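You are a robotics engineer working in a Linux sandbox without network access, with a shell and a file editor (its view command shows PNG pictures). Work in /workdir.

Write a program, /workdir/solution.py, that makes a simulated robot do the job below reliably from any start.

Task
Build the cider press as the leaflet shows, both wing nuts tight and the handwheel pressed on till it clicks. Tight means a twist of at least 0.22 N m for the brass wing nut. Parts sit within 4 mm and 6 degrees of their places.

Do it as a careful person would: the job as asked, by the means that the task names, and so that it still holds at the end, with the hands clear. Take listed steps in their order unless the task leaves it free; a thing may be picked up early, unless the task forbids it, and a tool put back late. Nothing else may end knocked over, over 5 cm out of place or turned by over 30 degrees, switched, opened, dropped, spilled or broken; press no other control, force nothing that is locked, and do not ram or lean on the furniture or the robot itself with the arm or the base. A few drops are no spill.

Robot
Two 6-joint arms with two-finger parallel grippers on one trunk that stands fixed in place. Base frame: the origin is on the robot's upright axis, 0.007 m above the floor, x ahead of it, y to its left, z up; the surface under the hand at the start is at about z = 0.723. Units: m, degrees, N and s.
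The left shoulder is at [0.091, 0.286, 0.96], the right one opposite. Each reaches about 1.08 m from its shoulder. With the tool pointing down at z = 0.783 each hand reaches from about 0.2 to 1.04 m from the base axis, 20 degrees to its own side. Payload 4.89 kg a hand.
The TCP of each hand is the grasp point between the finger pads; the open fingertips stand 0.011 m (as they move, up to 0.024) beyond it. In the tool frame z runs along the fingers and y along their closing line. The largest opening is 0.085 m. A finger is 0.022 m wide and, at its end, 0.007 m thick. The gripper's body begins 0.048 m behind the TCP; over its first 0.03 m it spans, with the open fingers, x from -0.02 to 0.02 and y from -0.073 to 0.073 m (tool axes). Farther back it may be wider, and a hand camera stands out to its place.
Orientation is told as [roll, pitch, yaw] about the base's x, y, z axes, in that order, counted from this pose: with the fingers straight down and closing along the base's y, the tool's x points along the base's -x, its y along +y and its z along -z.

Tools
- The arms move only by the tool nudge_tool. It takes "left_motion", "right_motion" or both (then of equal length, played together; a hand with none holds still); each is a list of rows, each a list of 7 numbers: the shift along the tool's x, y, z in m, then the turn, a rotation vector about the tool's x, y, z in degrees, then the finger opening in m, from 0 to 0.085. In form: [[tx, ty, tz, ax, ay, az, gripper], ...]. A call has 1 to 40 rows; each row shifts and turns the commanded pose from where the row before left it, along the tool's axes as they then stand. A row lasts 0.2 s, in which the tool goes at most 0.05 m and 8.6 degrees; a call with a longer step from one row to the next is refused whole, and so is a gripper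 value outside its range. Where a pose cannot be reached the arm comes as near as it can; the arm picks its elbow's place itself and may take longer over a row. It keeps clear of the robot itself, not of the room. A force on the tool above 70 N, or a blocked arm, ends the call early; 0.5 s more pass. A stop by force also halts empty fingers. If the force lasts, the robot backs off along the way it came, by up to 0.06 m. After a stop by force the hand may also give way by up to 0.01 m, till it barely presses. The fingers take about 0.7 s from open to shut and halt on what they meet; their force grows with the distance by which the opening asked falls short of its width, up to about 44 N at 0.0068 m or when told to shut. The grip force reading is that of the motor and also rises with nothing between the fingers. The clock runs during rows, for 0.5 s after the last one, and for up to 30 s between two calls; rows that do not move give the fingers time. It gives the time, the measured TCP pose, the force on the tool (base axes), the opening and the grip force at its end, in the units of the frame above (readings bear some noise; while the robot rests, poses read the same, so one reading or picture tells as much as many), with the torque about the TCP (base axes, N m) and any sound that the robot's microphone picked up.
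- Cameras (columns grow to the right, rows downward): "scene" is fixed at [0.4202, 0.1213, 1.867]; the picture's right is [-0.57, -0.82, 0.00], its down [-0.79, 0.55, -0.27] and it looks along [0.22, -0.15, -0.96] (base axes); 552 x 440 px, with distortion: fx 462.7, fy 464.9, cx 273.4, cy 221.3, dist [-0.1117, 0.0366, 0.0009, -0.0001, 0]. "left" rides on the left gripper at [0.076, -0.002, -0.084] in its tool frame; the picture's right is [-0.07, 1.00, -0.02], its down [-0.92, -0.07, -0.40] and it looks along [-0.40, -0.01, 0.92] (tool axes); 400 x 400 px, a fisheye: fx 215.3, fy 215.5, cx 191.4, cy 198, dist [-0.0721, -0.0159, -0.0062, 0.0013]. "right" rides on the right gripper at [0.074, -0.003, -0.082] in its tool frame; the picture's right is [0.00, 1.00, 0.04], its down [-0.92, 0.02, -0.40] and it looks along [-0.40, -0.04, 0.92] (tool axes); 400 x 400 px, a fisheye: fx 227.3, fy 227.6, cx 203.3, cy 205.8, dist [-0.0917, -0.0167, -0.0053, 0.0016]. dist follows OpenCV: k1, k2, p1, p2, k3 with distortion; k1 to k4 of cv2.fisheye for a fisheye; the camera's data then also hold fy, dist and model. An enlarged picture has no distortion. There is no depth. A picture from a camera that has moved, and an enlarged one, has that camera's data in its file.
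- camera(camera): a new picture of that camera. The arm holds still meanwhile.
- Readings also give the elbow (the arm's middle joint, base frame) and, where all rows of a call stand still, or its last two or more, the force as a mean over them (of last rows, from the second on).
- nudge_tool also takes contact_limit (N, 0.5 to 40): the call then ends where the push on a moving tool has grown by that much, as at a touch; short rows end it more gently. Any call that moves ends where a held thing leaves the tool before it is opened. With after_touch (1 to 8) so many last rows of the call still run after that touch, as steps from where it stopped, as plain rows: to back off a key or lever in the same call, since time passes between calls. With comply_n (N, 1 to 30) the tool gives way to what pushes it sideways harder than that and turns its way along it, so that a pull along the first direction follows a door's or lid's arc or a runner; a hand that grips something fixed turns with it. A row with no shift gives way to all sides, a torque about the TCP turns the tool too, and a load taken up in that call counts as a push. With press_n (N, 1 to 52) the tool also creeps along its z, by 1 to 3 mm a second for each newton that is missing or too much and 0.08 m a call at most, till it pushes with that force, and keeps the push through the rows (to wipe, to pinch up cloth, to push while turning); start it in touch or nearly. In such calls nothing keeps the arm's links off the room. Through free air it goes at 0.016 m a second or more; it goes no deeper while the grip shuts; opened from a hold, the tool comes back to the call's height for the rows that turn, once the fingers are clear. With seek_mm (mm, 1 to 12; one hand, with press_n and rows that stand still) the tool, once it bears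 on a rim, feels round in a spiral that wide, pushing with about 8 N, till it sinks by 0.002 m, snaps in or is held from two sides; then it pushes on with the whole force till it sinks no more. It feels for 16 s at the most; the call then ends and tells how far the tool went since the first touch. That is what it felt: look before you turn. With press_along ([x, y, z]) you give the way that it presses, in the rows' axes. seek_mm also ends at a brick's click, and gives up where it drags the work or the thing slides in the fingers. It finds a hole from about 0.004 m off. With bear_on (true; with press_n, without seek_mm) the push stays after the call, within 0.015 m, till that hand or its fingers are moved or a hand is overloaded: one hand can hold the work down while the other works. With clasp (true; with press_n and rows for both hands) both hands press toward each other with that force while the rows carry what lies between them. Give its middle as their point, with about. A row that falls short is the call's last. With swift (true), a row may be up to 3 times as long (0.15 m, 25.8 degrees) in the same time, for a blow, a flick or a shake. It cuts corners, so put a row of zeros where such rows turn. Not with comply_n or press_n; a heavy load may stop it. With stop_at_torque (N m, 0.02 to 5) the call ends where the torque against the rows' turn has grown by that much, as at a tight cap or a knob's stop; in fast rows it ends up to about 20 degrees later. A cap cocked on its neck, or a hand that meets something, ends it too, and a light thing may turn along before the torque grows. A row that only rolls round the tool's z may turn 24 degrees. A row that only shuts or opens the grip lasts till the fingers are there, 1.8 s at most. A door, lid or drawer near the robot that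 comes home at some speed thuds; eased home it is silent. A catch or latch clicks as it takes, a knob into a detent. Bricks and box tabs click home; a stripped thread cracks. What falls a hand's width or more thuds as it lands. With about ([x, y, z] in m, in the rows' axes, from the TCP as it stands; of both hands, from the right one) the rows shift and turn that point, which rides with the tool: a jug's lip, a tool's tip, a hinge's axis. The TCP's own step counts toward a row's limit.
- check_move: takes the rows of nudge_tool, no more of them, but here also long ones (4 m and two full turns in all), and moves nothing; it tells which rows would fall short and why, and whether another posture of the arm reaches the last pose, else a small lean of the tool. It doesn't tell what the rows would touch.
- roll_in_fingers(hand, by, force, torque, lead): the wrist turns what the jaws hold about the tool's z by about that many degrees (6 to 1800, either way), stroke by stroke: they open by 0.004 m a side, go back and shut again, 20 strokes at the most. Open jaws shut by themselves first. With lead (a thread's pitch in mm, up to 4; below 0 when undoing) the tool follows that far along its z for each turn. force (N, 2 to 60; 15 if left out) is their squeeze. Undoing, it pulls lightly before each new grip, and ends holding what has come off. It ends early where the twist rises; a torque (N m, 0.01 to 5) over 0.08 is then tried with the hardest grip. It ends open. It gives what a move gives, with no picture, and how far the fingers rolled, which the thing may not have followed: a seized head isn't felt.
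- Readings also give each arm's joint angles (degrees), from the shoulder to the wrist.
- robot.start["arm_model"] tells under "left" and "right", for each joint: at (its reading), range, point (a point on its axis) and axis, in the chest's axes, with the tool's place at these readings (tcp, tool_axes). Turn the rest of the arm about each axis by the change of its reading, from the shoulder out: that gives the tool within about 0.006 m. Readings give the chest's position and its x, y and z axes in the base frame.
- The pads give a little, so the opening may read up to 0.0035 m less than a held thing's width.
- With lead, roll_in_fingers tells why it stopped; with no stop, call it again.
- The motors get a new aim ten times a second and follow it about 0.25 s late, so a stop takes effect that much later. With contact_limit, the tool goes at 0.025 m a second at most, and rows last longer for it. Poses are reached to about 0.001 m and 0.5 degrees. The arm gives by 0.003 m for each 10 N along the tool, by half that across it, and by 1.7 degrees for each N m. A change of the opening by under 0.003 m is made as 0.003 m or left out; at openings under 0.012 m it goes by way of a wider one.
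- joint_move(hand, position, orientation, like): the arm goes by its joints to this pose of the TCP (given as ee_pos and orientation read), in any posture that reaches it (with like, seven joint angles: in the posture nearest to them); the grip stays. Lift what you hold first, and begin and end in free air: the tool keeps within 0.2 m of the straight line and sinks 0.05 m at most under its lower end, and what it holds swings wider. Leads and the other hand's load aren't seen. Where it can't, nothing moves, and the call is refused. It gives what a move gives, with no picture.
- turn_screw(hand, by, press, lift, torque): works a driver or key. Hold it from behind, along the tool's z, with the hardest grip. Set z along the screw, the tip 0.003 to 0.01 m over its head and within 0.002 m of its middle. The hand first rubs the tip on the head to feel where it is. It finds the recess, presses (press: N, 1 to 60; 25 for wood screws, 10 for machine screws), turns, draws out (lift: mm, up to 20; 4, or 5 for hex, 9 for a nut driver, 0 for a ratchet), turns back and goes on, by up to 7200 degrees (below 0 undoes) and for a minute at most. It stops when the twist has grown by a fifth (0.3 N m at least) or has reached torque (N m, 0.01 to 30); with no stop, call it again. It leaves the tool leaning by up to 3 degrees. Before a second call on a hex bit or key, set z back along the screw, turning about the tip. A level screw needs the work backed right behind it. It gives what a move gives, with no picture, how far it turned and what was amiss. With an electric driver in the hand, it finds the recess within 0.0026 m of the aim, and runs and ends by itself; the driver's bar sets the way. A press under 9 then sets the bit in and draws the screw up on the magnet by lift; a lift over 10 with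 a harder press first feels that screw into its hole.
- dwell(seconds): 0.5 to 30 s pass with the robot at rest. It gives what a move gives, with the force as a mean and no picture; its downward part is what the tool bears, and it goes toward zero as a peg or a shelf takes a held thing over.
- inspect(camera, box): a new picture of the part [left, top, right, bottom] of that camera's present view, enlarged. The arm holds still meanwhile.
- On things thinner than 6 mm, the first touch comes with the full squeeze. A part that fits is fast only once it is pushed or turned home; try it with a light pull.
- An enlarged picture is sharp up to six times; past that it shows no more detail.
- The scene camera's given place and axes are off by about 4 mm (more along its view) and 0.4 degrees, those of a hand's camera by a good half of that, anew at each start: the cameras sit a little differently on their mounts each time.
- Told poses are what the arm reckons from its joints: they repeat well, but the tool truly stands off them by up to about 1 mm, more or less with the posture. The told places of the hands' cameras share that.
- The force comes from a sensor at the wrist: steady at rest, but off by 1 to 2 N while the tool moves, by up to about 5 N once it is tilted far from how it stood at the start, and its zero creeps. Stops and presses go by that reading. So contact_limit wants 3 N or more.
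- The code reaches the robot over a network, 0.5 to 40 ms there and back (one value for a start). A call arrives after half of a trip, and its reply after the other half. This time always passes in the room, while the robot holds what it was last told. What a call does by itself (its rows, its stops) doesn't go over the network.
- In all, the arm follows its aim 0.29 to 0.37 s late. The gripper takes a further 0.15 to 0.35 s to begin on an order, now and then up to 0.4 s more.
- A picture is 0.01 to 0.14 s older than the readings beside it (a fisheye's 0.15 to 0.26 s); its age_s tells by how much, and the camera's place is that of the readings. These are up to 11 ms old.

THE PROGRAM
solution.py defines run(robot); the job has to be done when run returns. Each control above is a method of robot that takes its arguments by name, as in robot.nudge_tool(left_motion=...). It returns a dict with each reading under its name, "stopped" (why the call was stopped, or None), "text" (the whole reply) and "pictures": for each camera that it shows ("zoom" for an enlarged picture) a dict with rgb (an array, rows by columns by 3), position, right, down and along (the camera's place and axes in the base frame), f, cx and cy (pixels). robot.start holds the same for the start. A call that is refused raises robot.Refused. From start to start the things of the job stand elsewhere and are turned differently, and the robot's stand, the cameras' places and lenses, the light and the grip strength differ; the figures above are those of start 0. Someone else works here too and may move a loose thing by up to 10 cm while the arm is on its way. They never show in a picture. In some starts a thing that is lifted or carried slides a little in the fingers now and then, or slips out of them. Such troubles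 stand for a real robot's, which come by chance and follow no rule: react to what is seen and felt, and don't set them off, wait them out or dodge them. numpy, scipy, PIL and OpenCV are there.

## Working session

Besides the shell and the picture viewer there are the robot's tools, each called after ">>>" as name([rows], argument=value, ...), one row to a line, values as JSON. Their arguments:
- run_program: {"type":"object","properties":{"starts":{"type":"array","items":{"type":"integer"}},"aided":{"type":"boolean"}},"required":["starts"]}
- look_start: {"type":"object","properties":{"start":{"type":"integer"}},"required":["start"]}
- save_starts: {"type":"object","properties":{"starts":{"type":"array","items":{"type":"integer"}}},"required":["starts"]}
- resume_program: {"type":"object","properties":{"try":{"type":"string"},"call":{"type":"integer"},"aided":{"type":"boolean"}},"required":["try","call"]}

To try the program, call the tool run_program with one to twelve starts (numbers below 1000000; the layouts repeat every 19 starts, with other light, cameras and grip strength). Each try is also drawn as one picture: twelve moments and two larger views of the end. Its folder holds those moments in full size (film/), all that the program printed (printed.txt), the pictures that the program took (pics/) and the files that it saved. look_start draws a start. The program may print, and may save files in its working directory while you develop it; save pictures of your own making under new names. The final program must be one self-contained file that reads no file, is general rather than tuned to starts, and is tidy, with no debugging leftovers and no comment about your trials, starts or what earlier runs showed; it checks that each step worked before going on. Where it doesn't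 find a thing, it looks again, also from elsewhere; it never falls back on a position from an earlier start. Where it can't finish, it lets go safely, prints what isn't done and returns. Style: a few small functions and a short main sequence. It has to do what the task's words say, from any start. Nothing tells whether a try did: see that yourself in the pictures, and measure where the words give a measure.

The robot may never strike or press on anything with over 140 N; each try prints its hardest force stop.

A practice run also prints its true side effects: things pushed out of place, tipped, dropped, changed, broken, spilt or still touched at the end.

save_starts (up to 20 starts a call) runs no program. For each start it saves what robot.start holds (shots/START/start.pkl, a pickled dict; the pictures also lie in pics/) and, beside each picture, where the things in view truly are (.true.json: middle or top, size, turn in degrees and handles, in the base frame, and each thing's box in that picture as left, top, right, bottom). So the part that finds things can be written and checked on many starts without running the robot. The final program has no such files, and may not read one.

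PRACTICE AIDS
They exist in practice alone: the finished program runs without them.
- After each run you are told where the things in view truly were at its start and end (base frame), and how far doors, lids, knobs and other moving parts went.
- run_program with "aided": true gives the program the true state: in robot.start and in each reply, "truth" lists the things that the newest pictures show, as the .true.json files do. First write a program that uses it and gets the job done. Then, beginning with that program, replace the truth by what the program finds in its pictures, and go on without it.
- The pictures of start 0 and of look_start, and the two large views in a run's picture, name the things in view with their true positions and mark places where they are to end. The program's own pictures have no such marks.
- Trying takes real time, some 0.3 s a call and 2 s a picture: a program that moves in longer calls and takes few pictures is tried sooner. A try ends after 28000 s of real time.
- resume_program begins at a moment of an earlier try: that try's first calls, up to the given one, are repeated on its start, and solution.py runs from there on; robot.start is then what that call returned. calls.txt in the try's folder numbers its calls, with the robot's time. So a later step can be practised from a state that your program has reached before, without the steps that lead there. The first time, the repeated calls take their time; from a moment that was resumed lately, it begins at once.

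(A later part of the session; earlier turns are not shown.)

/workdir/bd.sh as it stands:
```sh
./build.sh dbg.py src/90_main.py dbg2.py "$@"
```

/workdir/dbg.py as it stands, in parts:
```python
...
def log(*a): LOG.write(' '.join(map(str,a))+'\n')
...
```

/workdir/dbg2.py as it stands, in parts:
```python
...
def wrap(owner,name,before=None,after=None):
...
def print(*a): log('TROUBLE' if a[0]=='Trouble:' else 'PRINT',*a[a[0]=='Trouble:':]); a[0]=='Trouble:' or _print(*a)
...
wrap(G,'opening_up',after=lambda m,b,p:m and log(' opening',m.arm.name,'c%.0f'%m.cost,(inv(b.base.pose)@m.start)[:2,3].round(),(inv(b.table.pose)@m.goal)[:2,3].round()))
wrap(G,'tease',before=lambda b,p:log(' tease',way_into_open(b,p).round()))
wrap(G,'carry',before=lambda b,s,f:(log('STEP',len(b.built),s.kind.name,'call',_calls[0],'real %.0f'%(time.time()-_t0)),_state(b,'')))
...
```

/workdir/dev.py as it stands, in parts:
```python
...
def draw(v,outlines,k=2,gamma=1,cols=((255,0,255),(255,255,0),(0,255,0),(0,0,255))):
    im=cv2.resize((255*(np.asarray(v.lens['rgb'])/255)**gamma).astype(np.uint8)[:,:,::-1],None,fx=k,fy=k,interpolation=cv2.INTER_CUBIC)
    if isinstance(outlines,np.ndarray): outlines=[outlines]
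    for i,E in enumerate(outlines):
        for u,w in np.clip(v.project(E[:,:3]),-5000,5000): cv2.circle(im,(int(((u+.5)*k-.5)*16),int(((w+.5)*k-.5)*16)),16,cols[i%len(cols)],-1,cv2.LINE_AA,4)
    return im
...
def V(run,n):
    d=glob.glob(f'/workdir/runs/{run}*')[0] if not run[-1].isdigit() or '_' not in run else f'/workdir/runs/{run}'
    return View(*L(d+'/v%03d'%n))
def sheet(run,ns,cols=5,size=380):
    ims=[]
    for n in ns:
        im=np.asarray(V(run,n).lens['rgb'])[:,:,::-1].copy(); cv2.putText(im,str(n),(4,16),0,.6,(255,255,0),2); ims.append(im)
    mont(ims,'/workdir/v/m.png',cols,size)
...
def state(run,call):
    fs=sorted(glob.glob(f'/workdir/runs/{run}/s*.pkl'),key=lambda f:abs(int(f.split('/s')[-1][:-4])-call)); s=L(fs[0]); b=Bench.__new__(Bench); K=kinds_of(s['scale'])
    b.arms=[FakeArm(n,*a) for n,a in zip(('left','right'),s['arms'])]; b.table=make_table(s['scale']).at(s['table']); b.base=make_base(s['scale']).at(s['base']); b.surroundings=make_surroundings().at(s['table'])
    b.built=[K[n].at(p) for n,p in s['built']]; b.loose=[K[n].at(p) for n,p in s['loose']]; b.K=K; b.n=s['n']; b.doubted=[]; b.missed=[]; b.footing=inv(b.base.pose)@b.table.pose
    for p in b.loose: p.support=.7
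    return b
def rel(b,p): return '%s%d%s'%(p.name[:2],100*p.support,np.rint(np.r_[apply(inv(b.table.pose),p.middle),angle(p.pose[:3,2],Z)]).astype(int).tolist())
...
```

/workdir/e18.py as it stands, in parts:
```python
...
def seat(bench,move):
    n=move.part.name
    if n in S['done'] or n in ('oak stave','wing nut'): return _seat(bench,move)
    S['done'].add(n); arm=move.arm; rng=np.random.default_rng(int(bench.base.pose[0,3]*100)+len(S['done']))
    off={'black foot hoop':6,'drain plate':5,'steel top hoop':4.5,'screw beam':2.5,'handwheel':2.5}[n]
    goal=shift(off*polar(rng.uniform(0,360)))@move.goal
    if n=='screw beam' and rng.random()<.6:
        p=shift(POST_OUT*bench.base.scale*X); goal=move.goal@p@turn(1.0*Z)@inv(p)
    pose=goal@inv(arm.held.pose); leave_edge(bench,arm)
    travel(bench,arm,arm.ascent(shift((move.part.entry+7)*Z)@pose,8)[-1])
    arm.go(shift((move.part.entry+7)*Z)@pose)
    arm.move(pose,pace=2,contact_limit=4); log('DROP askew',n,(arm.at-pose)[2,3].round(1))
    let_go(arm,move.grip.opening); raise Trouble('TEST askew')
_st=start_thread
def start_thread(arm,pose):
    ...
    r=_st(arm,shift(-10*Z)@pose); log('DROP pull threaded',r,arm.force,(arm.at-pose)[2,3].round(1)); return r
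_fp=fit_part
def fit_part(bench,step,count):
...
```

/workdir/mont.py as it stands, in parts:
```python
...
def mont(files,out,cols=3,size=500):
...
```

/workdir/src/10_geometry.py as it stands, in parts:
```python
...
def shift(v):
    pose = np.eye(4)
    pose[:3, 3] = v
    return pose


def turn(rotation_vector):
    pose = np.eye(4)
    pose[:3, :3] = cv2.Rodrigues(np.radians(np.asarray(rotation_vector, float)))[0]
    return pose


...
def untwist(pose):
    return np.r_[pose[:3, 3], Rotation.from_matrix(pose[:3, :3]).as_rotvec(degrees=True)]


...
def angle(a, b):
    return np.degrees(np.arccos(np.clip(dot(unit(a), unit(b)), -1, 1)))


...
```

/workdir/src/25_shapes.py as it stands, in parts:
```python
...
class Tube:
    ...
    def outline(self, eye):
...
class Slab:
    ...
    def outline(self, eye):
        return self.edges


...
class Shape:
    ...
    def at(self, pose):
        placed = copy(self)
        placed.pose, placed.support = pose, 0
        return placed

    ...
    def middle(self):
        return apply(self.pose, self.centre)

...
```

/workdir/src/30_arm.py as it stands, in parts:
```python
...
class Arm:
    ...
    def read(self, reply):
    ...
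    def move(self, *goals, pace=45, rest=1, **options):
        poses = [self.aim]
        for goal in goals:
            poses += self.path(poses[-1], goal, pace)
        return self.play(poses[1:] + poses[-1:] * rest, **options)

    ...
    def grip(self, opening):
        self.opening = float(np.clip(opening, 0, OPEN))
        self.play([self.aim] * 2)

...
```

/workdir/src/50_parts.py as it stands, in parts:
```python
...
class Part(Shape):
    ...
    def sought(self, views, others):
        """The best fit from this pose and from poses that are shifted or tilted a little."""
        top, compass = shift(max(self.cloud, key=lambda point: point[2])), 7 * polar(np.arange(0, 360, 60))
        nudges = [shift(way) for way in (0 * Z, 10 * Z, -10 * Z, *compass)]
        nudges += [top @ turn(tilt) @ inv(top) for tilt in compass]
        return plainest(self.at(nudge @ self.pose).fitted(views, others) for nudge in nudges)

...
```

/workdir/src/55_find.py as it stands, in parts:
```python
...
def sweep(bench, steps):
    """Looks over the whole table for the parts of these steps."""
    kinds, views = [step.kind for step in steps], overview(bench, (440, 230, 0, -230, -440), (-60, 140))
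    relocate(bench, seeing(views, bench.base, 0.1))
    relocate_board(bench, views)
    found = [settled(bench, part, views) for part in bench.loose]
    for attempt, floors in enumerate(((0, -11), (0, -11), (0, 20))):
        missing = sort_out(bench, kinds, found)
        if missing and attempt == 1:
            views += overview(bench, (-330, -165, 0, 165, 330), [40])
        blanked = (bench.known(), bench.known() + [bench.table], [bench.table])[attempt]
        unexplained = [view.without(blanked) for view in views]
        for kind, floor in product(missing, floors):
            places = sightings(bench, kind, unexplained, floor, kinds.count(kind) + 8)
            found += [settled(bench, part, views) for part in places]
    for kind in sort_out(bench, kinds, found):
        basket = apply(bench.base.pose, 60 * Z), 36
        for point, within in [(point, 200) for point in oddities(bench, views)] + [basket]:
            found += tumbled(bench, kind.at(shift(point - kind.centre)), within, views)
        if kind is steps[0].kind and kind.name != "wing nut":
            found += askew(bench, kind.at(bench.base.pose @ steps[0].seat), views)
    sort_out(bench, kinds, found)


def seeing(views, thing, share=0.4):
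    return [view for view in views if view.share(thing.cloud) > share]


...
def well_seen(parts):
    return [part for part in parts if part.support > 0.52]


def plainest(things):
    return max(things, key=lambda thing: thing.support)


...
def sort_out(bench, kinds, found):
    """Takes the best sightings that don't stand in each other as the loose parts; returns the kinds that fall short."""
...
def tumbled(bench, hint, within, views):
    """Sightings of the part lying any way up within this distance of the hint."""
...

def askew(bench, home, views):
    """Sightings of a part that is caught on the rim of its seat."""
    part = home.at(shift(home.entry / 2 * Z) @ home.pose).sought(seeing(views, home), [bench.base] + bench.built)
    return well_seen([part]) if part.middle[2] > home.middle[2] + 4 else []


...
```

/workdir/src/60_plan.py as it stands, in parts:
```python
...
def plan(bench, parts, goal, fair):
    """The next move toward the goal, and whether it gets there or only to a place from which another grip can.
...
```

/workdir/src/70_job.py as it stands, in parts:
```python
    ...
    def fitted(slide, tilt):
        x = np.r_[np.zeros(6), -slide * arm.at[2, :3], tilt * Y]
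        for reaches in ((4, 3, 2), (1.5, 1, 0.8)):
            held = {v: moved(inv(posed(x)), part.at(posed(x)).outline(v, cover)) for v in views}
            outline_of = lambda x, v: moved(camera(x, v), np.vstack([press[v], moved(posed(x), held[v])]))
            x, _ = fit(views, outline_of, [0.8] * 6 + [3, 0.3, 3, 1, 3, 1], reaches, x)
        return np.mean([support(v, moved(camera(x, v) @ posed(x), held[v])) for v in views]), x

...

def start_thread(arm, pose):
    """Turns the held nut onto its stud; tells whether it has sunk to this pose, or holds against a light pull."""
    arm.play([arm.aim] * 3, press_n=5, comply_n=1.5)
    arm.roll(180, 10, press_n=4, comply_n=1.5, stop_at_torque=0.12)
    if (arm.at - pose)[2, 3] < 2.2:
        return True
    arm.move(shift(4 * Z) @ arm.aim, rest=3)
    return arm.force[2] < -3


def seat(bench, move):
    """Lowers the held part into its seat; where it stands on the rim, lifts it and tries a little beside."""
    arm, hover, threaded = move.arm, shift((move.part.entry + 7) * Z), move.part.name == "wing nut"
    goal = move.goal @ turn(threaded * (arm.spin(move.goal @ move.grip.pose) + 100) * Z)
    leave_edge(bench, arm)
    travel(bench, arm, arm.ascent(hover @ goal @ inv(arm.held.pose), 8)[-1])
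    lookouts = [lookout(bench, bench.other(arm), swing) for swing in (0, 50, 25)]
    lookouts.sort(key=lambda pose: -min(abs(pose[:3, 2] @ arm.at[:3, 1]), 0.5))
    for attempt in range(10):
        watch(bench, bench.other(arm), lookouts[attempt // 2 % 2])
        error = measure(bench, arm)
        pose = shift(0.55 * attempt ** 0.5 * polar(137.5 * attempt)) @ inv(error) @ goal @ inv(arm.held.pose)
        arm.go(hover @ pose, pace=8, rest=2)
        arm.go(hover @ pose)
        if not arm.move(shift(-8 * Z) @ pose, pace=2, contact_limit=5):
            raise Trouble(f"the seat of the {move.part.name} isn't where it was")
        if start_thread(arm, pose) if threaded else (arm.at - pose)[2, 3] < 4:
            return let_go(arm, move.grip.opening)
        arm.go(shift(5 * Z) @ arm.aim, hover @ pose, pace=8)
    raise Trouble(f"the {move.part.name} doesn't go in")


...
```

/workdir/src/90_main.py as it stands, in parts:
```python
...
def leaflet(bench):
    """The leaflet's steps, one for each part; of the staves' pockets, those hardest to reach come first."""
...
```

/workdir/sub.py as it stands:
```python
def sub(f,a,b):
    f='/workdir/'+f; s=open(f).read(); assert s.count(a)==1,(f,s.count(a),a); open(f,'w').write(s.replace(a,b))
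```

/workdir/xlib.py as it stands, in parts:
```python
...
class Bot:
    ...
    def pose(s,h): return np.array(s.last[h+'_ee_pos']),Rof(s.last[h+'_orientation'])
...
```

```bash
cd /workdir && grep -A2 "DROP pull threaded True" runs/037_start155/log.txt | cut -c1-110; python3 - <<'E'
from sub import sub
sub('src/55_find.py','''        if kind is steps[0].kind and kind.name != "wing nut":
            found += askew(bench, kind.at(bench.base.pose @ steps[0].seat), views)
    sort_out(bench, kinds, found)
''','''    if steps[0].kind in sort_out(bench, kinds, found):
        bench.loose += askew(bench, steps[0], views)
''')
sub('src/55_find.py','''def askew(bench, home, views):
    """Sightings of a part that is caught on the rim of its seat."""
    part = home.at(shift(home.entry / 2 * Z) @ home.pose).sought(seeing(views, home), [bench.base] + bench.built)
    return well_seen([part]) if part.middle[2] > home.middle[2] + 4 else []
''','''def askew(bench, step, views):
    """Sightings of the step's part caught on the rim of its seat, where only a wide part can stay."""
    part = step.kind.at(shift(step.kind.entry / 2 * Z) @ bench.base.pose @ step.seat)
    return well_seen([part.sought(seeing(views, part), [bench.base] + bench.built)]) if part.half[0] > 35 else []
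''')
sub('src/70_job.py','''def start_thread(arm, pose):
    """Turns the held nut onto its stud; tells whether it has sunk to this pose, or holds against a light pull."""
''','''def start_thread(arm):
    """Turns the held nut onto its stud; tells whether it holds against a light pull."""
''')
sub('src/70_job.py','''    if (arm.at - pose)[2, 3] < 2.2:
        return True
    arm.move(shift(4 * Z) @ arm.aim, rest=3)
    return arm.force[2] < -3
''','''    arm.move(shift(3.7 * Z) @ arm.aim, rest=3)
    return arm.force[2] < -2.5
''')
sub('src/70_job.py','start_thread(arm, pose) if','start_thread(arm) if')
E
cat > t51.py <<'E'
from dev import *
exec(open('src/90_main.py').read())
from multiprocessing import Pool
def f(a):
    run,call,first=a
    b=state(run,call); views=[V(run,n) for n in range(first,first+30)]; s=leaflet(b)[len(b.built)]
    b.loose=[p for p in b.loose if p.name!=s.kind.name]; P=askew(b,s,views); b.loose+=P
    m,final=plan(b,P,b.base.pose@s.seat,35)
    return run,[rel(b,p) for p in P],m and (m.arm.name,round(m.cost),m.grip.width,angle((m.start@m.grip.pose)[:3,2],-Z).round()),final,{k[:5]:round(v.half[0]) for k,v in b.K.items()}
J=[('037_start153',793,260),('037_start154',878,298),('037_start156',676,215),('036_start147',469,159)]
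with Pool(2) as P:
    for r in P.imap(f,J): print(*r)
E
OMP_NUM_THREADS=1 python3 t51.py; grep -A12 "call 938" runs/037_start155/log.txt | cut -c1-140
```

```text
DROP pull threaded True [ 0.3  0.1 -7.7] -0.2
  base sup 0.58 [-0.2 -0.1  0.1]
  seated 387 wing  sup 0.61/0.36 [ 0.1 -0.9 -0.1  0.1  0.1  4.2]
--
DROP pull threaded True [ 0.7 -0.3 -7.7] 0.1
  base sup 0.63 [ 0.3  0.2 -0.2]
  seated 398 wing  sup 0.67/0.36 [  0.    0.2  -0.    0.1  -0.3 168.3]
037_start153 ['sc74[-3, -2, 185, 8]'] ('left', 10, 27, np.float64(8.0)) False {'black': 71, 'drain': 45, 'oak s': 10, 'steel': 66, 'screw': 125, 'wing ': 20, 'handw': 28}
037_start154 ['sc63[3, 1, 179, 8]'] ('left', 10, 26, np.float64(8.0)) False {'black': 69, 'drain': 44, 'oak s': 10, 'steel': 64, 'screw': 121, 'wing ': 20, 'handw': 27}
037_start156 ['st69[2, -3, 114, 0]'] ('left', 8, 17, np.float64(0.0)) False {'black': 71, 'drain': 45, 'oak s': 10, 'steel': 66, 'screw': 125, 'wing ': 20, 'handw': 28}
036_start147 ['st70[-2, 3, 118, 6]'] ('left', 29, 17, np.float64(6.0)) True {'black': 70, 'drain': 45, 'oak s': 10, 'steel': 66, 'screw': 124, 'wing ': 20, 'handw': 27}
STEP 15 screw beam call 938 real 3243
  exam 365 sup 0.69 [-0.3  0.4  0.4] tilt 0
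 plan right c9 w26/38 tilt 0/0 spin -57/-1 from [ -0.   3. 152.  -0.   0.  89.] [  65. -240.    0.    0.    0.   15.]
  fit take 367 sup 0.71 [-0.2  0.   0. ]
  mv take r #947 [747.4  78.9 940. ] dz 0.3 F [ 0.6 -2.4  1.4] Tz 0.0 w 26.4  
  mv travel r #949 [ 792.1 -168.6  802.7] dz -0.4 F [ 0.7 -2.6 -2.8] Tz -0.02 w 26.4  
  mv set_down r #950 [ 791.8 -168.4  786.9] dz 2.8 F [ 1.  -2.7 -1.1] Tz 0.0 w 26.4 touch 
STEP 15 screw beam call 952 real 3385
  exam 368 sup 0.72 [ 1.2  0.2 -0.8] tilt 0
 plan right c7 w26/38 tilt 0/0 spin -1/-58 from [  66. -240.   -1.   -0.    0.   15.] FINAL
  fit take 370 sup 0.77 [-0.2  0.2 -0. ]
  mv take r #960 [ 791.6 -167.9  787.2] dz 0.0 F [-0.4 -3.2  3.3] Tz -0.08 w 26.4  
  mv travel r #962 [749.5  77.4 954.9] dz 0.7 F [ 1.1 -1.9 -3.2] Tz 0.0 w 26.4  
```

```bash
cd /workdir && python3 - <<'E'
from sub import sub
sub('e18.py',"n in ('oak stave','wing nut')","n not in ('steel top hoop','screw beam')")
s=open('e18.py').read(); a=s.index('_st=start_thread'); b=s.index('_fp=fit_part'); open('e18.py','w').write(s[:a]+s[b:])
sub('dbg2.py',"wrap(G,'tease',","wrap(G,'start_thread',after=lambda r,a:log('  PULL',r,a.force))\nwrap(G,'tease',")
E
./bd.sh e18.py && python3 -c "import solution"
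```

```text
(no output)
```

>>> run_program(starts=[153,154,157,158], aided=true)

```text
start 153: the program ran to its end; ended at 2177 s after 869 calls; force stops 0; side effects: none; picture: runs/038_start153/film.png
truly, at the start (base frame, m): drain plate middle [0.909, 0.45, 0.748], turned 53.0 degrees; black foot hoop middle [0.8, 0.584, 0.752], turned -47.0 degrees; steel top hoop middle [0.882, -0.18, 0.743], turned 95.0 degrees; screw beam middle [0.939, 0.197, 0.78], turned 98.0 degrees; oak stave middle [0.712, 0.373, 0.786], turned 89.0 degrees; oak stave middle [0.73, 0.423, 0.786], turned 97.0 degrees; oak stave middle [0.713, 0.489, 0.786], turned 89.0 degrees; oak stave middle [0.752, 0.376, 0.786], turned 80.0 degrees; oak stave middle [0.77, 0.43, 0.786], turned 89.0 degrees; oak stave middle [0.745, 0.487, 0.786], turned 72.0 degrees; oak stave middle [0.706, -0.022, 0.786], turned -93.0 degrees; oak stave middle [0.706, -0.08, 0.786], turned 89.0 degrees; oak stave middle [0.705, -0.138, 0.786], turned 90.0 degrees; oak stave middle [0.771, 0.006, 0.786], turned 71.0 degrees; oak stave middle [0.742, -0.071, 0.786], turned 102.0 degrees; oak stave middle [0.74, -0.146, 0.786], turned 78.0 degrees
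truly, at the end (base frame, m): drain plate middle [0.776, 0.175, 0.767], turned 23.0 degrees; black foot hoop middle [0.775, 0.174, 0.77], turned -106.0 degrees; steel top hoop middle [0.777, 0.175, 0.85], turned 0.0 degrees; screw beam middle [0.764, 0.175, 0.926], turned 89.0 degrees; oak stave middle [0.738, 0.215, 0.804], turned 44.0 degrees; oak stave middle [0.792, 0.229, 0.804], turned -16.0 degrees; oak stave middle [0.737, 0.135, 0.804], turned -46.0 degrees; oak stave middle [0.831, 0.189, 0.804], turned 104.0 degrees; oak stave middle [0.817, 0.214, 0.804], turned 135.0 degrees; oak stave middle [0.723, 0.161, 0.804], turned -76.0 degrees; oak stave middle [0.816, 0.135, 0.804], turned -136.0 degrees; oak stave middle [0.723, 0.19, 0.804], turned -106.0 degrees; oak stave middle [0.762, 0.121, 0.804], turned 164.0 degrees; oak stave middle [0.83, 0.159, 0.804], turned -106.0 degrees; oak stave middle [0.763, 0.229, 0.804], turned -166.0 degrees; oak stave middle [0.791, 0.121, 0.804], turned 14.0 degrees
CRASH RuntimeError('stuck')

start 154: the program ran to its end; ended at 2289 s after 898 calls; force stops 0; side effects: none; picture: runs/038_start154/film.png
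truly, at the start (base frame, m): drain plate middle [0.953, 0.299, 0.76], turned -19.0 degrees; black foot hoop middle [0.975, 0.492, 0.761], turned -54.0 degrees; steel top hoop middle [0.947, -0.233, 0.755], turned 35.0 degrees; screw beam middle [0.963, 0.056, 0.791], turned 49.0 degrees; oak stave middle [0.761, 0.263, 0.797], turned -93.0 degrees; oak stave middle [0.743, 0.326, 0.797], turned -107.0 degrees; oak stave middle [0.77, 0.386, 0.797], turned -92.0 degrees; oak stave middle [0.801, 0.255, 0.797], turned 85.0 degrees; oak stave middle [0.799, 0.326, 0.797], turned 84.0 degrees; oak stave middle [0.811, 0.393, 0.797], turned 84.0 degrees; oak stave middle [0.731, -0.134, 0.797], turned 86.0 degrees; oak stave middle [0.728, -0.175, 0.797], turned -97.0 degrees; oak stave middle [0.718, -0.257, 0.797], turned 99.0 degrees; oak stave middle [0.788, -0.123, 0.797], turned 86.0 degrees; oak stave middle [0.757, -0.171, 0.797], turned 96.0 degrees; oak stave middle [0.779, -0.235, 0.797], turned 86.0 degrees
truly, at the end (base frame, m): drain plate middle [0.811, 0.068, 0.778], turned -39.0 degrees; black foot hoop middle [0.812, 0.067, 0.781], turned -69.0 degrees; steel top hoop middle [0.812, 0.067, 0.858], turned 153.0 degrees; screw beam middle [0.812, 0.069, 0.915], turned 86.0 degrees; oak stave middle [0.863, 0.05, 0.814], turned 72.0 degrees; oak stave middle [0.76, 0.085, 0.814], turned -108.0 degrees; oak stave middle [0.801, 0.121, 0.814], turned -169.0 degrees; oak stave middle [0.852, 0.103, 0.814], turned -50.0 degrees; oak stave middle [0.829, 0.119, 0.814], turned -20.0 degrees; oak stave middle [0.865, 0.078, 0.814], turned 101.0 degrees; oak stave middle [0.822, 0.014, 0.814], turned -169.0 degrees; oak stave middle [0.758, 0.057, 0.814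], turned -78.0 degrees; oak stave middle [0.794, 0.017, 0.814], turned 161.0 degrees; oak stave middle [0.847, 0.027, 0.814], turned 42.0 degrees; oak stave middle [0.771, 0.032, 0.814], turned -49.0 degrees; oak stave middle [0.776, 0.108, 0.814], turned 42.0 degrees
The press is built.

start 157: the program ran to its end; ended at 2336 s after 886 calls; force stops 0; side effects: none; picture: runs/038_start157/film.png
truly, at the start (base frame, m): drain plate middle [0.854, 0.36, 0.753], turned 42.0 degrees; black foot hoop middle [0.88, 0.552, 0.756], turned 3.0 degrees; steel top hoop middle [0.884, -0.289, 0.746], turned 76.0 degrees; screw beam middle [0.912, 0.179, 0.785], turned -75.0 degrees; oak stave middle [0.687, 0.35, 0.791], turned 95.0 degrees; oak stave middle [0.685, 0.4, 0.791], turned -89.0 degrees; oak stave middle [0.681, 0.474, 0.791], turned 92.0 degrees; oak stave middle [0.746, 0.344, 0.791], turned -86.0 degrees; oak stave middle [0.743, 0.403, 0.791], turned 93.0 degrees; oak stave middle [0.716, 0.461, 0.791], turned 103.0 degrees; oak stave middle [0.706, -0.056, 0.791], turned 93.0 degrees; oak stave middle [0.709, -0.114, 0.791], turned 93.0 degrees; oak stave middle [0.693, -0.194, 0.791], turned 105.0 degrees; oak stave middle [0.744, -0.044, 0.791], turned 78.0 degrees; oak stave middle [0.767, -0.111, 0.791], turned 93.0 degrees; oak stave middle [0.749, -0.15, 0.791], turned 111.0 degrees
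truly, at the end (base frame, m): drain plate middle [0.765, 0.147, 0.772], turned 28.0 degrees; black foot hoop middle [0.764, 0.147, 0.775], turned -54.0 degrees; steel top hoop middle [0.764, 0.147, 0.855], turned 34.0 degrees; screw beam middle [0.765, 0.147, 0.914], turned -87.0 degrees; oak stave middle [0.782, 0.093, 0.809], turned 18.0 degrees; oak stave middle [0.711, 0.129, 0.809], turned 108.0 degrees; oak stave middle [0.727, 0.105, 0.809], turned -42.0 degrees; oak stave middle [0.802, 0.188, 0.809], turned 138.0 degrees; oak stave middle [0.777, 0.201, 0.809], turned -12.0 degrees; oak stave middle [0.71, 0.158, 0.809], turned 78.0 degrees; oak stave middle [0.807, 0.109, 0.809], turned 48.0 degrees; oak stave middle [0.723, 0.184, 0.809], turned -132.0 degrees; oak stave middle [0.753, 0.091, 0.809], turned 168.0 degrees; oak stave middle [0.819, 0.135, 0.809], turned -102.0 degrees; oak stave middle [0.818, 0.164, 0.809], turned -72.0 degrees; oak stave middle [0.747, 0.2, 0.809], turned -162.0 degrees
The press is built.

start 158: the program ran to its end; ended at 2535 s after 1006 calls; force stops 0; side effects: none; picture: runs/038_start158/film.png
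truly, at the start (base frame, m): drain plate middle [0.884, 0.163, 0.745], turned -151.0 degrees; black foot hoop middle [0.898, 0.368, 0.749], turned 127.0 degrees; steel top hoop middle [0.831, -0.464, 0.741], turned 74.0 degrees; screw beam middle [0.929, -0.031, 0.777], turned 84.0 degrees; oak stave middle [0.708, 0.132, 0.783], turned 85.0 degrees; oak stave middle [0.687, 0.214, 0.783], turned -86.0 degrees; oak stave middle [0.72, 0.275, 0.783], turned -97.0 degrees; oak stave middle [0.769, 0.154, 0.783], turned 86.0 degrees; oak stave middle [0.755, 0.2, 0.783], turned -93.0 degrees; oak stave middle [0.76, 0.292, 0.783], turned 97.0 degrees; oak stave middle [0.681, -0.237, 0.783], turned -91.0 degrees; oak stave middle [0.656, -0.276, 0.783], turned 85.0 degrees; oak stave middle [0.693, -0.344, 0.783], turned 84.0 degrees; oak stave middle [0.739, -0.241, 0.783], turned 86.0 degrees; oak stave middle [0.735, -0.299, 0.783], turned 86.0 degrees; oak stave middle [0.73, -0.357, 0.783], turned -96.0 degrees
truly, at the end (base frame, m): drain plate middle [0.764, -0.044, 0.764], turned -168.0 degrees; black foot hoop middle [0.763, -0.043, 0.767], turned 76.0 degrees; steel top hoop middle [0.764, -0.043, 0.847], turned 12.0 degrees; screw beam middle [0.763, -0.044, 0.906], turned 86.0 degrees; oak stave middle [0.806, -0.007, 0.802], turned 130.0 degrees; oak stave middle [0.753, 0.012, 0.802], turned 10.0 degrees; oak stave middle [0.782, 0.009, 0.802], turned 160.0 degrees; oak stave middle [0.8, -0.086, 0.802], turned 41.0 degrees; oak stave middle [0.818, -0.033, 0.802], turned 101.0 degrees; oak stave middle [0.711, -0.025, 0.802], turned 71.0 degrees; oak stave middle [0.721, -0.081, 0.802], turned 131.0 degrees; oak stave middle [0.727, -0.001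, 0.802], turned 41.0 degrees; oak stave middle [0.708, -0.054, 0.802], turned -79.0 degrees; oak stave middle [0.816, -0.063, 0.802], turned -110.0 degrees; oak stave middle [0.774, -0.099, 0.802], turned 11.0 degrees; oak stave middle [0.745, -0.097, 0.802], turned -20.0 degrees
The press is built.
```

```bash
cd /workdir; for s in 153 154 157 158; do echo "== $s"; grep "DROP\|TROUBLE\|PULL\|twist_home\|snap" runs/038_start$s/log.txt | grep -v "TEST askew" | sed 's/\[[^]]*\] dz.*Tz/Tz/' | cut -c1-70 | tr '\n' ';'; echo; done; grep -A22 "askew screw" runs/038_start153/log.txt | cut -c1-130
```

```text
== 153
TROUBLE the drain plate isn't where it was;DROP askew steel top hoop 4.6;DROP askew screw beam 26.7;TROUBLE no screw beam is in sight;TROUBLE no screw beam is in sight;TROUBLE no screw beam is in sight;
== 154
DROP askew steel top hoop 0.4;DROP askew screw beam 24.7;  PULL False [ 3.3  1.3 -2.5];  PULL False [2.3 0.3 2.1];  PULL True [-0.2 -0.1 -3.1];  mv twist_home l #756 Tz 0.42 w 4.1  ;  PULL True [-2.  -1.5 -3.4];  mv twist_home r #862 Tz 0.39 w 4.1  ;  mv twist_home r #864 Tz 0.45 w 4.1  ;  mv press_home l #895 Tz 0.01 w 0.0  snap;
== 157
DROP askew steel top hoop 0.5;DROP askew screw beam 25.5;  PULL True [ 0.1  1.2 -3.7];  mv twist_home l #734 Tz 0.41 w 4.1  ;  PULL True [-0.4 -0.2 -7.5];  mv twist_home l #851 Tz 0.44 w 4.1  ;  mv press_home l #883 Tz 0.01 w 0.0  snap;
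== 158
TROUBLE the left hand was stopped in row 23 (left hand): the held thin;TROUBLE the right hand was stopped in row 14 (right hand): the held th;DROP askew steel top hoop 13.3;DROP askew screw beam 27.7;  PULL True [ 0.1  1.1 -4.6];  mv twist_home l #866 Tz 0.4 w 4.0  ;  mv twist_home l #867 Tz 0.43 w 4.0  ;  PULL True [-0.3  0.7 -5.4];  mv twist_home r #972 Tz 0.43 w 4.3  ;  mv press_home r #1003 Tz 0.01 w 0.0  snap;
DROP askew screw beam 26.7
TROUBLE TEST askew
  base sup 0.37 [ 1.6 -0.3  0.2]
SWEEP 214+30 3 of 4 wi65[-104, 354, 7, 88] wi66[-35, -408, 7, 93]
  base sup 0.57 [-0.9  0.2 -0.4]
  seated 244 screw sup 0.26/0.46 [-0.3  0.1 -0.1  0.   0.4 -1.1]
STEP 15 screw beam call 672 real 2639
TROUBLE no screw beam is in sight
  base sup 0.40 [ 1.  -0.1  0.1]
SWEEP 246+30 3 of 4 wi65[-104, 355, 8, 88] wi66[-35, -408, 7, 93]
  base sup 0.53 [-1.2  0.3 -0.1]
  seated 276 screw sup 0.23/0.46 [ 0.1  0.3  0.1  0.3  0.3 -0.9]
STEP 15 screw beam call 739 real 2932
TROUBLE no screw beam is in sight
  base sup 0.38 [ 1.4 -0.   0.1]
SWEEP 278+30 3 of 4 wi67[-35, -408, 7, 93] wi69[-104, 354, 8, 88]
  base sup 0.52 [-1.4  0.2 -0.1]
  seated 308 screw sup 0.25/0.46 [-0.   0.3  0.2  0.3  0.2 -0.8]
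STEP 15 screw beam call 806 real 3236
TROUBLE no screw beam is in sight
  base sup 0.38 [ 1.3 -0.2  0.1]
SWEEP 310+30 3 of 4 wi62[-104, 354, 8, 88] wi69[-35, -408, 6, 93]
Traceback (most recent call last):
```

```bash
cd /workdir && grep -B4 -A2 "PULL" runs/038_start154/log.txt | cut -c1-120; for s in 157 158; do grep -B1 -A2 "PULL" runs/038_start$s/log.txt | grep -v "base sup" | cut -c1-120; done; grep -A3 "drain plate call" runs/038_start153/log.txt | cut -c1-120 | head -12; grep -m1 SWEEP runs/038_start153/log.txt;  cat > t51.py <<'E'
from dev import *
exec(open('src/90_main.py').read())
run='038_start153'; b=state(run,672); views=[V(run,n) for n in range(214,244)]; s=leaflet(b)[15]
home=s.kind.at(b.base.pose@s.seat); print(home.middle)
for k in (.5,1):
    p=home.at(shift(home.entry*k*Z)@home.pose).sought(seeing(views,home),[b.base]+b.built); print(rel(b,p),p.middle)
    p=p.sought(seeing(views,home),[b.base]+b.built); print(rel(b,p),p.middle)
sheet(run,[244,245],2,420)
E
OMP_NUM_THREADS=1 python3 t51.py
```

```text
  meas 230 err [-0.2  0.2  0.4] held [ 0.5  0.1 -0.9 -0.5  1.1  0.3] 0.83
  mv seat l #673 [820.1 174.3 957.4] dz 7.9 F [-0.5 -0.5 -0.3] Tz 0.01 w 3.7 touch 
  mv start_thread l #674 [820.1 174.3 957.3] dz -0.1 F [-1.1  0.1  5.2] Tz 0.01 w 3.7  
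  mv start_thread l #675 [819.8 175.  956.7] dz -0.7 F [1.9 3.  4.5] Tz 0.04 w 3.7  
  PULL False [ 3.3  1.3 -2.5]
  meas 232 err [-0.3  0.2  0.4] held [ 0.1 -0.1 -0.2  0.4 -0.5 -0.3] 0.87
  mv seat l #683 [820.5 178.7 968.6] dz 19.4 F [  0.8   8.4 -11. ] Tz 0.02 w 3.7 touch 
  mv start_thread l #684 [822.1 187.5 958.3] dz -10.4 F [ 0.5 18.2  0.1] Tz -0.02 w 3.7  
  mv start_thread l #685 [822.4 188.2 957.3] dz -1.0 F [-2.3  0.3  4.5] Tz 0.06 w 3.7  
  PULL False [2.3 0.3 2.1]
  meas 234 err [ 0.3 -0.1  0.2] held [0.2 0.1 0.2 0.1 0.1 0.7] 0.85
  mv seat l #694 [818.8 174.8 959. ] dz 9.3 F [ 0.1  9.4 -9. ] Tz -0.02 w 3.7 touch 
  mv start_thread l #695 [818.4 175.4 958.2] dz -0.8 F [-0.8  3.1 12. ] Tz 0.01 w 3.7  
  mv start_thread l #696 [818.6 175.3 957.7] dz -0.5 F [ 0.7 -1.2  3.4] Tz 0.05 w 3.7  
  PULL True [-0.2 -0.1 -3.1]
  base sup 0.59 [-0.5  0.3  0.6]
  seated 236 wing  sup 0.63/0.36 [-0.2 -0.4 -0.2  0.1  0.4  2.9]
--
  meas 248 err [ 0.1 -0.4 -0.4] held [ 0.6  0.  -0.8  0.  -0.1 -0.3] 0.84
  mv seat r #802 [804.5 -38.2 958.3] dz 7.9 F [-0.2  0.2  1.7] Tz 0.01 w 3.7 touch 
  mv start_thread r #803 [804.5 -38.2 958.3] dz 0.0 F [-1.2  0.1  5. ] Tz 0.02 w 3.7  
  mv start_thread r #804 [804.8 -39.3 957.8] dz -0.5 F [-2.2 -2.8  3.9] Tz 0.06 w 3.7  
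  PULL True [-2.  -1.5 -3.4]
  base sup 0.64 [-0.1  0.3 -0.1]
  seated 250 wing  sup 0.75/0.36 [-0.1  0.6 -0.5 -0.1  0.6 30.8]
  mv start_thread l #665 [758.9 257.4 959. ] dz -0.5 F [ 1.3 -0.1  4.4] Tz 0.06 w 4.1  
  PULL True [ 0.1  1.2 -3.7]
  seated 229 wing  sup 0.57/0.36 [-0.1 -1.1  0.2  0.   0.3  1.7]
--
  mv start_thread r #782 [770.7  35.1 957.9] dz -0.6 F [ 0.4 -0.3  3.4] Tz 0.06 w 4.1  
  PULL True [-0.4 -0.2 -7.5]
  seated 243 wing  sup 0.70/0.36 [ 0.   0.5 -0.  -0.1 -0.2 29.6]
  mv start_thread l #798 [772.   67.1 950.3] dz -0.8 F [1.7 2.6 2. ] Tz 0.1 w 4.0  
  PULL True [ 0.1  1.1 -4.6]
  seated 289 wing  sup 0.65/0.36 [ -0.4  -1.3   0.6   0.7  -0.  168.5]
--
  mv start_thread r #903 [ 755.6 -154.8  950.6] dz -0.7 F [-0.1  0.1  2.3] Tz 0.04 w 4.0  
  PULL True [-0.3  0.7 -5.4]
  seated 300 wing  sup 0.71/0.36 [ 0.  -0.4  0.7  0.2 -0.2 25.8]
STEP 1 drain plate call 109 real 445
  exam 50 sup 0.84 [ 0.5 -0.   0.7] tilt 0
 plan left c7 w15/27 tilt 0/0 spin -5/7 from [130. 277.   0.   0.   0.  17.] FINAL
  fit take 52 sup 0.09 [-0.6  0.1 -0. ]
--
STEP 1 drain plate call 159 real 540
  exam 73 sup 0.82 [ 0.3 -0.   0.5] tilt 0
 plan left c8 w15/27 tilt 0/0 spin 2/7 from [ 62. 317.   1.   0.   0.  14.] FINAL
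  fit take 75 sup 0.84 [0.5 0.1 0. ]
SWEEP 13+30 19 of 19 wi68[-35, -408, 6, 94] wi71[-104, 355, 8, 89]
[775.37 174.62 907.93]
sc34[-6, 8, 188, 2] [769.63 182.74 924.65]
sc36[-6, 8, 189, 2] [769.5  183.23 925.24]
sc34[-7, -1, 191, 1] [768.64 174.25 927.09]
sc34[-6, -1, 191, 1] [768.81 174.28 926.71]
```

View /workdir/v/m.png

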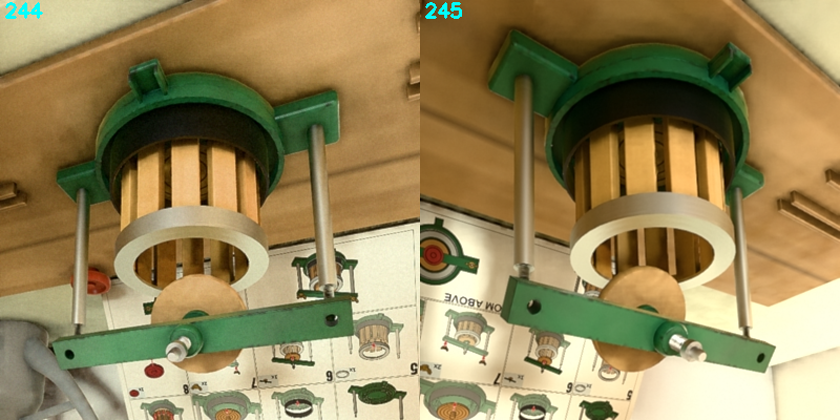

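```bash
cd /workdir && python3 - <<'E'
from sub import sub
sub('src/70_job.py','''    arm.move(shift(3.7 * Z) @ arm.aim, rest=3)
    return arm.force[2] < -2.5
''','''    for lift in (3.7, 2, 2, 2):
        arm.move(shift(lift * Z) @ arm.aim, rest=3)
        if arm.force[2] < -2.5:
            return True
    return False
''')
sub('src/55_find.py','''    part = step.kind.at(shift(step.kind.entry / 2 * Z) @ bench.base.pose @ step.seat)
    return well_seen([part.sought(seeing(views, part), [bench.base] + bench.built)]) if part.half[0] > 35 else []
''','''    if step.kind.half[0] < 35:
        return []
    hint = step.kind.at(shift(step.kind.entry / 2 * Z) @ bench.base.pose @ step.seat)
    guesses = [hint.sought(seeing(views, hint), [bench.base] + bench.built), *tumbled(bench, hint, 30, views)]
    return well_seen([plainest(guesses)])
''')
E
cat > t51.py <<'E'
from dev import *
exec(open('src/90_main.py').read())
import dev
from multiprocessing import Pool
dev.well_seen=lambda parts: parts
def f(a):
    run,call,first,n=a
    b=state(run,call); views=[V(run,n) for n in range(first,first+n)]; s=leaflet(b)[len(b.built)]
    b.loose=[p for p in b.loose if p.name!=s.kind.name]; P=askew(b,s,views); b.loose+=P
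    m,final=plan(b,P,b.base.pose@s.seat,35) if P[0].support>.52 else (None,0)
    return run,[rel(b,p) for p in P],P[0].middle,m and (m.arm.name,round(m.cost),m.grip.width,angle((m.start@m.grip.pose)[:3,2],-Z).round()),final
J=[('038_start153',672,214,30),('038_start153',739,246,30),('037_start153',793,260,30),('037_start156',676,215,30),('036_start147',469,159,30),('036_start146',664,252,20),('036_start150',526,187,20),('035_start137',440,153,20),('036_start151',584,212,20),('036_start149',68,13,20),('038_start153',159,53,20)]
with Pool(2) as P:
    for r in P.imap(f,J): print(*r)
E
OMP_NUM_THREADS=1 python3 t51.py
```

```text
038_start153 ['sc34[-6, 8, 188, 2]'] [769.63 182.74 924.65] None 0
038_start153 ['sc35[-6, -6, 188, 2]'] [769.53 169.18 924.46] None 0
037_start153 ['sc74[-3, -2, 185, 8]'] [772.68 172.67 921.16] ('left', 10, 27, np.float64(8.0)) False
037_start156 ['st69[2, -3, 114, 0]'] [798.07  27.47 863.37] ('left', 8, 17, np.float64(0.0)) False
036_start147 ['st71[-2, 3, 118, 6]'] [836.8  165.59 855.65] ('left', 29, 17, np.float64(6.0)) True
036_start146 ['st32[-10, 1, 99, 32]'] [721.27 116.44 838.68] None 0
036_start150 ['st31[-25, -10, 111, 22]'] [729.44 116.24 848.39] None 0
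035_start137 ['sc42[16, -18, 230, 144]'] [810.9   11.35 979.6 ] None 0
036_start151 ['sc29[-14, 20, 167, 106]'] [809.91  -6.04 911.87] None 0
036_start149 ['bl35[-14, 5, 33, 143]'] [804.82 230.44 781.24] None 0
038_start153 ['dr59[-4, 1, 41, 165]'] [770.94 175.17 776.97] None False
```

```bash
cd /workdir && python3 - <<'E'
from sub import sub
sub('src/55_find.py','''    hint = step.kind.at(shift(step.kind.entry / 2 * Z) @ bench.base.pose @ step.seat)
    guesses = [hint.sought(seeing(views, hint), [bench.base] + bench.built), *tumbled(bench, hint, 30, views)]
    return well_seen([plainest(guesses)])
''','''    rim = shift(0.7 * step.kind.entry * Z) @ bench.base.pose @ step.seat
    guesses = [step.kind.at(rim @ turn(tilt * X)) for tilt in (0, 15, -15)]
    return well_seen([plainest(part.sought(seeing(views, part), [bench.base] + bench.built) for part in guesses)])
''')
E
OMP_NUM_THREADS=1 python3 t51.py
```

```text
038_start153 ['sc35[-6, -1, 190, 1]'] [768.85 174.18 926.65] None 0
038_start153 ['sc36[-6, -6, 188, 2]'] [769.51 169.24 924.59] None 0
037_start153 ['sc74[-3, -2, 185, 8]'] [772.67 172.69 921.2 ] ('left', 10, 27, np.float64(8.0)) False
037_start156 ['st69[2, -3, 114, 0]'] [798.08  27.46 863.37] ('left', 9, 17, np.float64(0.0)) False
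036_start147 ['st70[-2, 3, 118, 6]'] [836.8  165.6  855.69] ('left', 20, 17, np.float64(12.0)) True
036_start146 ['st33[0, -2, 97, 16]'] [732.   114.6  836.44] None 0
036_start150 ['st28[-4, 1, 111, 15]'] [750.65 127.28 848.57] None 0
035_start137 ['sc36[-6, -2, 193, 3]'] [790.36  29.69 942.83] None 0
036_start151 ['sc31[-33, 4, 185, 14]'] [790.52 -20.75 929.66] None 0
036_start149 ['bl34[-7, 5, 39, 7]'] [812.26 231.63 786.61] None 0
038_start153 ['dr27[-2, 1, 50, 4]'] [772.96 175.31 785.85] None 0
```

```bash
cd /workdir && cat > t52.py <<'E'
from dev import *
exec(open('src/90_main.py').read())
run='038_start153'; b=state(run,672); views=[V(run,n) for n in range(214,244)]; s=leaflet(b)[15]; k=s.kind
home=k.at(b.base.pose@s.seat); vs=seeing(views,home); print(len(vs))
for t in (-30,-20,-10,10,20,30):
    p=k.at(shift([764,175,926]-home.middle)@home.pose@shift(k.centre)@turn(t*X)@shift(-k.centre)).fitted(vs,[b.base]+b.built)
    print(t,rel(b,p),p.middle,untwist(inv(home.pose)@p.pose))
E
OMP_NUM_THREADS=1 python3 t52.py
```

```text
4
-30 sc36[-8, 0, 188, 30] [766.8  174.88 924.57] [ -0.49 -13.77  22.66 -30.13   0.92   0.33]
-20 sc29[-10, 0, 188, 23] [765.43 174.95 924.36] [ -0.16  -7.58  20.02 -23.19   0.48   0.11]
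-10 sc32[-8, -1, 185, 14] [766.95 174.14 921.58] [  1.23  -2.45  15.03 -14.14  -2.34   0.26]
10 sc24[-13, -2, 190, 7] [762.32 173.01 926.18] [-1.41 18.53 18.59  7.12 -0.4  -1.46]
20 sc26[-11, 1, 180, 19] [764.47 175.48 915.93] [ 4.07 24.95 10.4  18.29 -4.88  2.89]
30 sc22[-12, 0, 188, 30] [763.45 174.99 923.95] [-1.3  33.84 21.81 29.51  2.1  -0.32]
```

```bash
cd /workdir && cat >> t52.py <<'E'
best=[]
for t in range(-50,-14,4):
  for dx,dz in product((-4,0,4),(-5,0,5)):
    p=k.at(shift([764+dx,175,926+dz]-home.middle)@home.pose@shift(k.centre)@turn(t*X)@shift(-k.centre)).fitted(vs,[b.base]+b.built); best.append(p)
best.sort(key=lambda p:-p.support)
for p in best[:3]: print(rel(b,p),p.middle,untwist(inv(home.pose)@p.pose))
print(sum(p.support>.52 for p in best))
mont([draw(v,best[0].outline(v,[b.base]+b.built)) for v in vs],'v/m.png',4,300)
E
OMP_NUM_THREADS=1 python3 t52.py | tail -4
```

```text
sc60[-11, 0, 188, 56] [764.14 174.6  924.35] [ -0.18 -25.63  35.97 -55.9    0.07   0.14]
sc59[-11, 0, 188, 56] [764.05 174.54 924.53] [ -0.25 -25.67  36.35 -56.21   0.07   0.11]
sc59[-10, 0, 187, 53] [764.83 175.05 922.72] [  0.48 -24.97  32.47 -52.94  -0.28   0.06]
20
```

View /workdir/v/m.png

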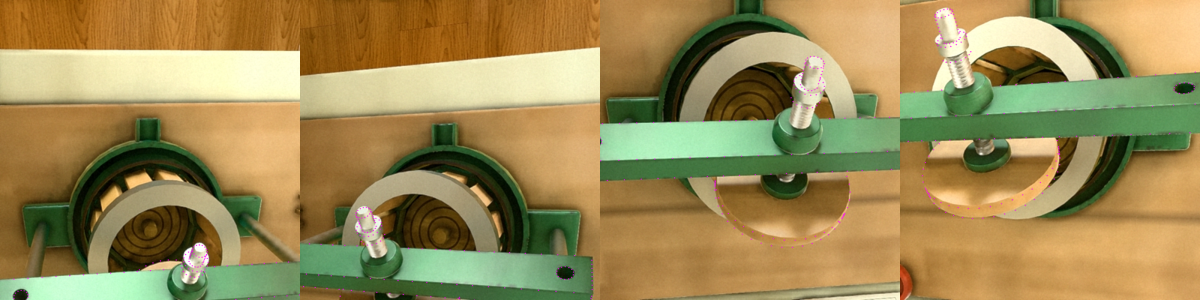

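```bash
cd /workdir && python3 - <<'E'
from sub import sub
sub('src/55_find.py','''    if step.kind.half[0] < 35:
        return []
    rim = shift(0.7 * step.kind.entry * Z) @ bench.base.pose @ step.seat
    guesses = [step.kind.at(rim @ turn(tilt * X)) for tilt in (0, 15, -15)]
    return well_seen([plainest(part.sought(seeing(views, part), [bench.base] + bench.built) for part in guesses)])
''','''    part = step.kind.at(shift(step.kind.entry / 2 * Z) @ bench.base.pose @ step.seat)
    return well_seen([part.sought(seeing(views, part), [bench.base] + bench.built)]) if part.half[0] > 35 else []
''')
E
./bd.sh && python3 -c "import solution" && rm -rf bak/src039 && cp -r src bak/src039
```

```text
(no output)
```

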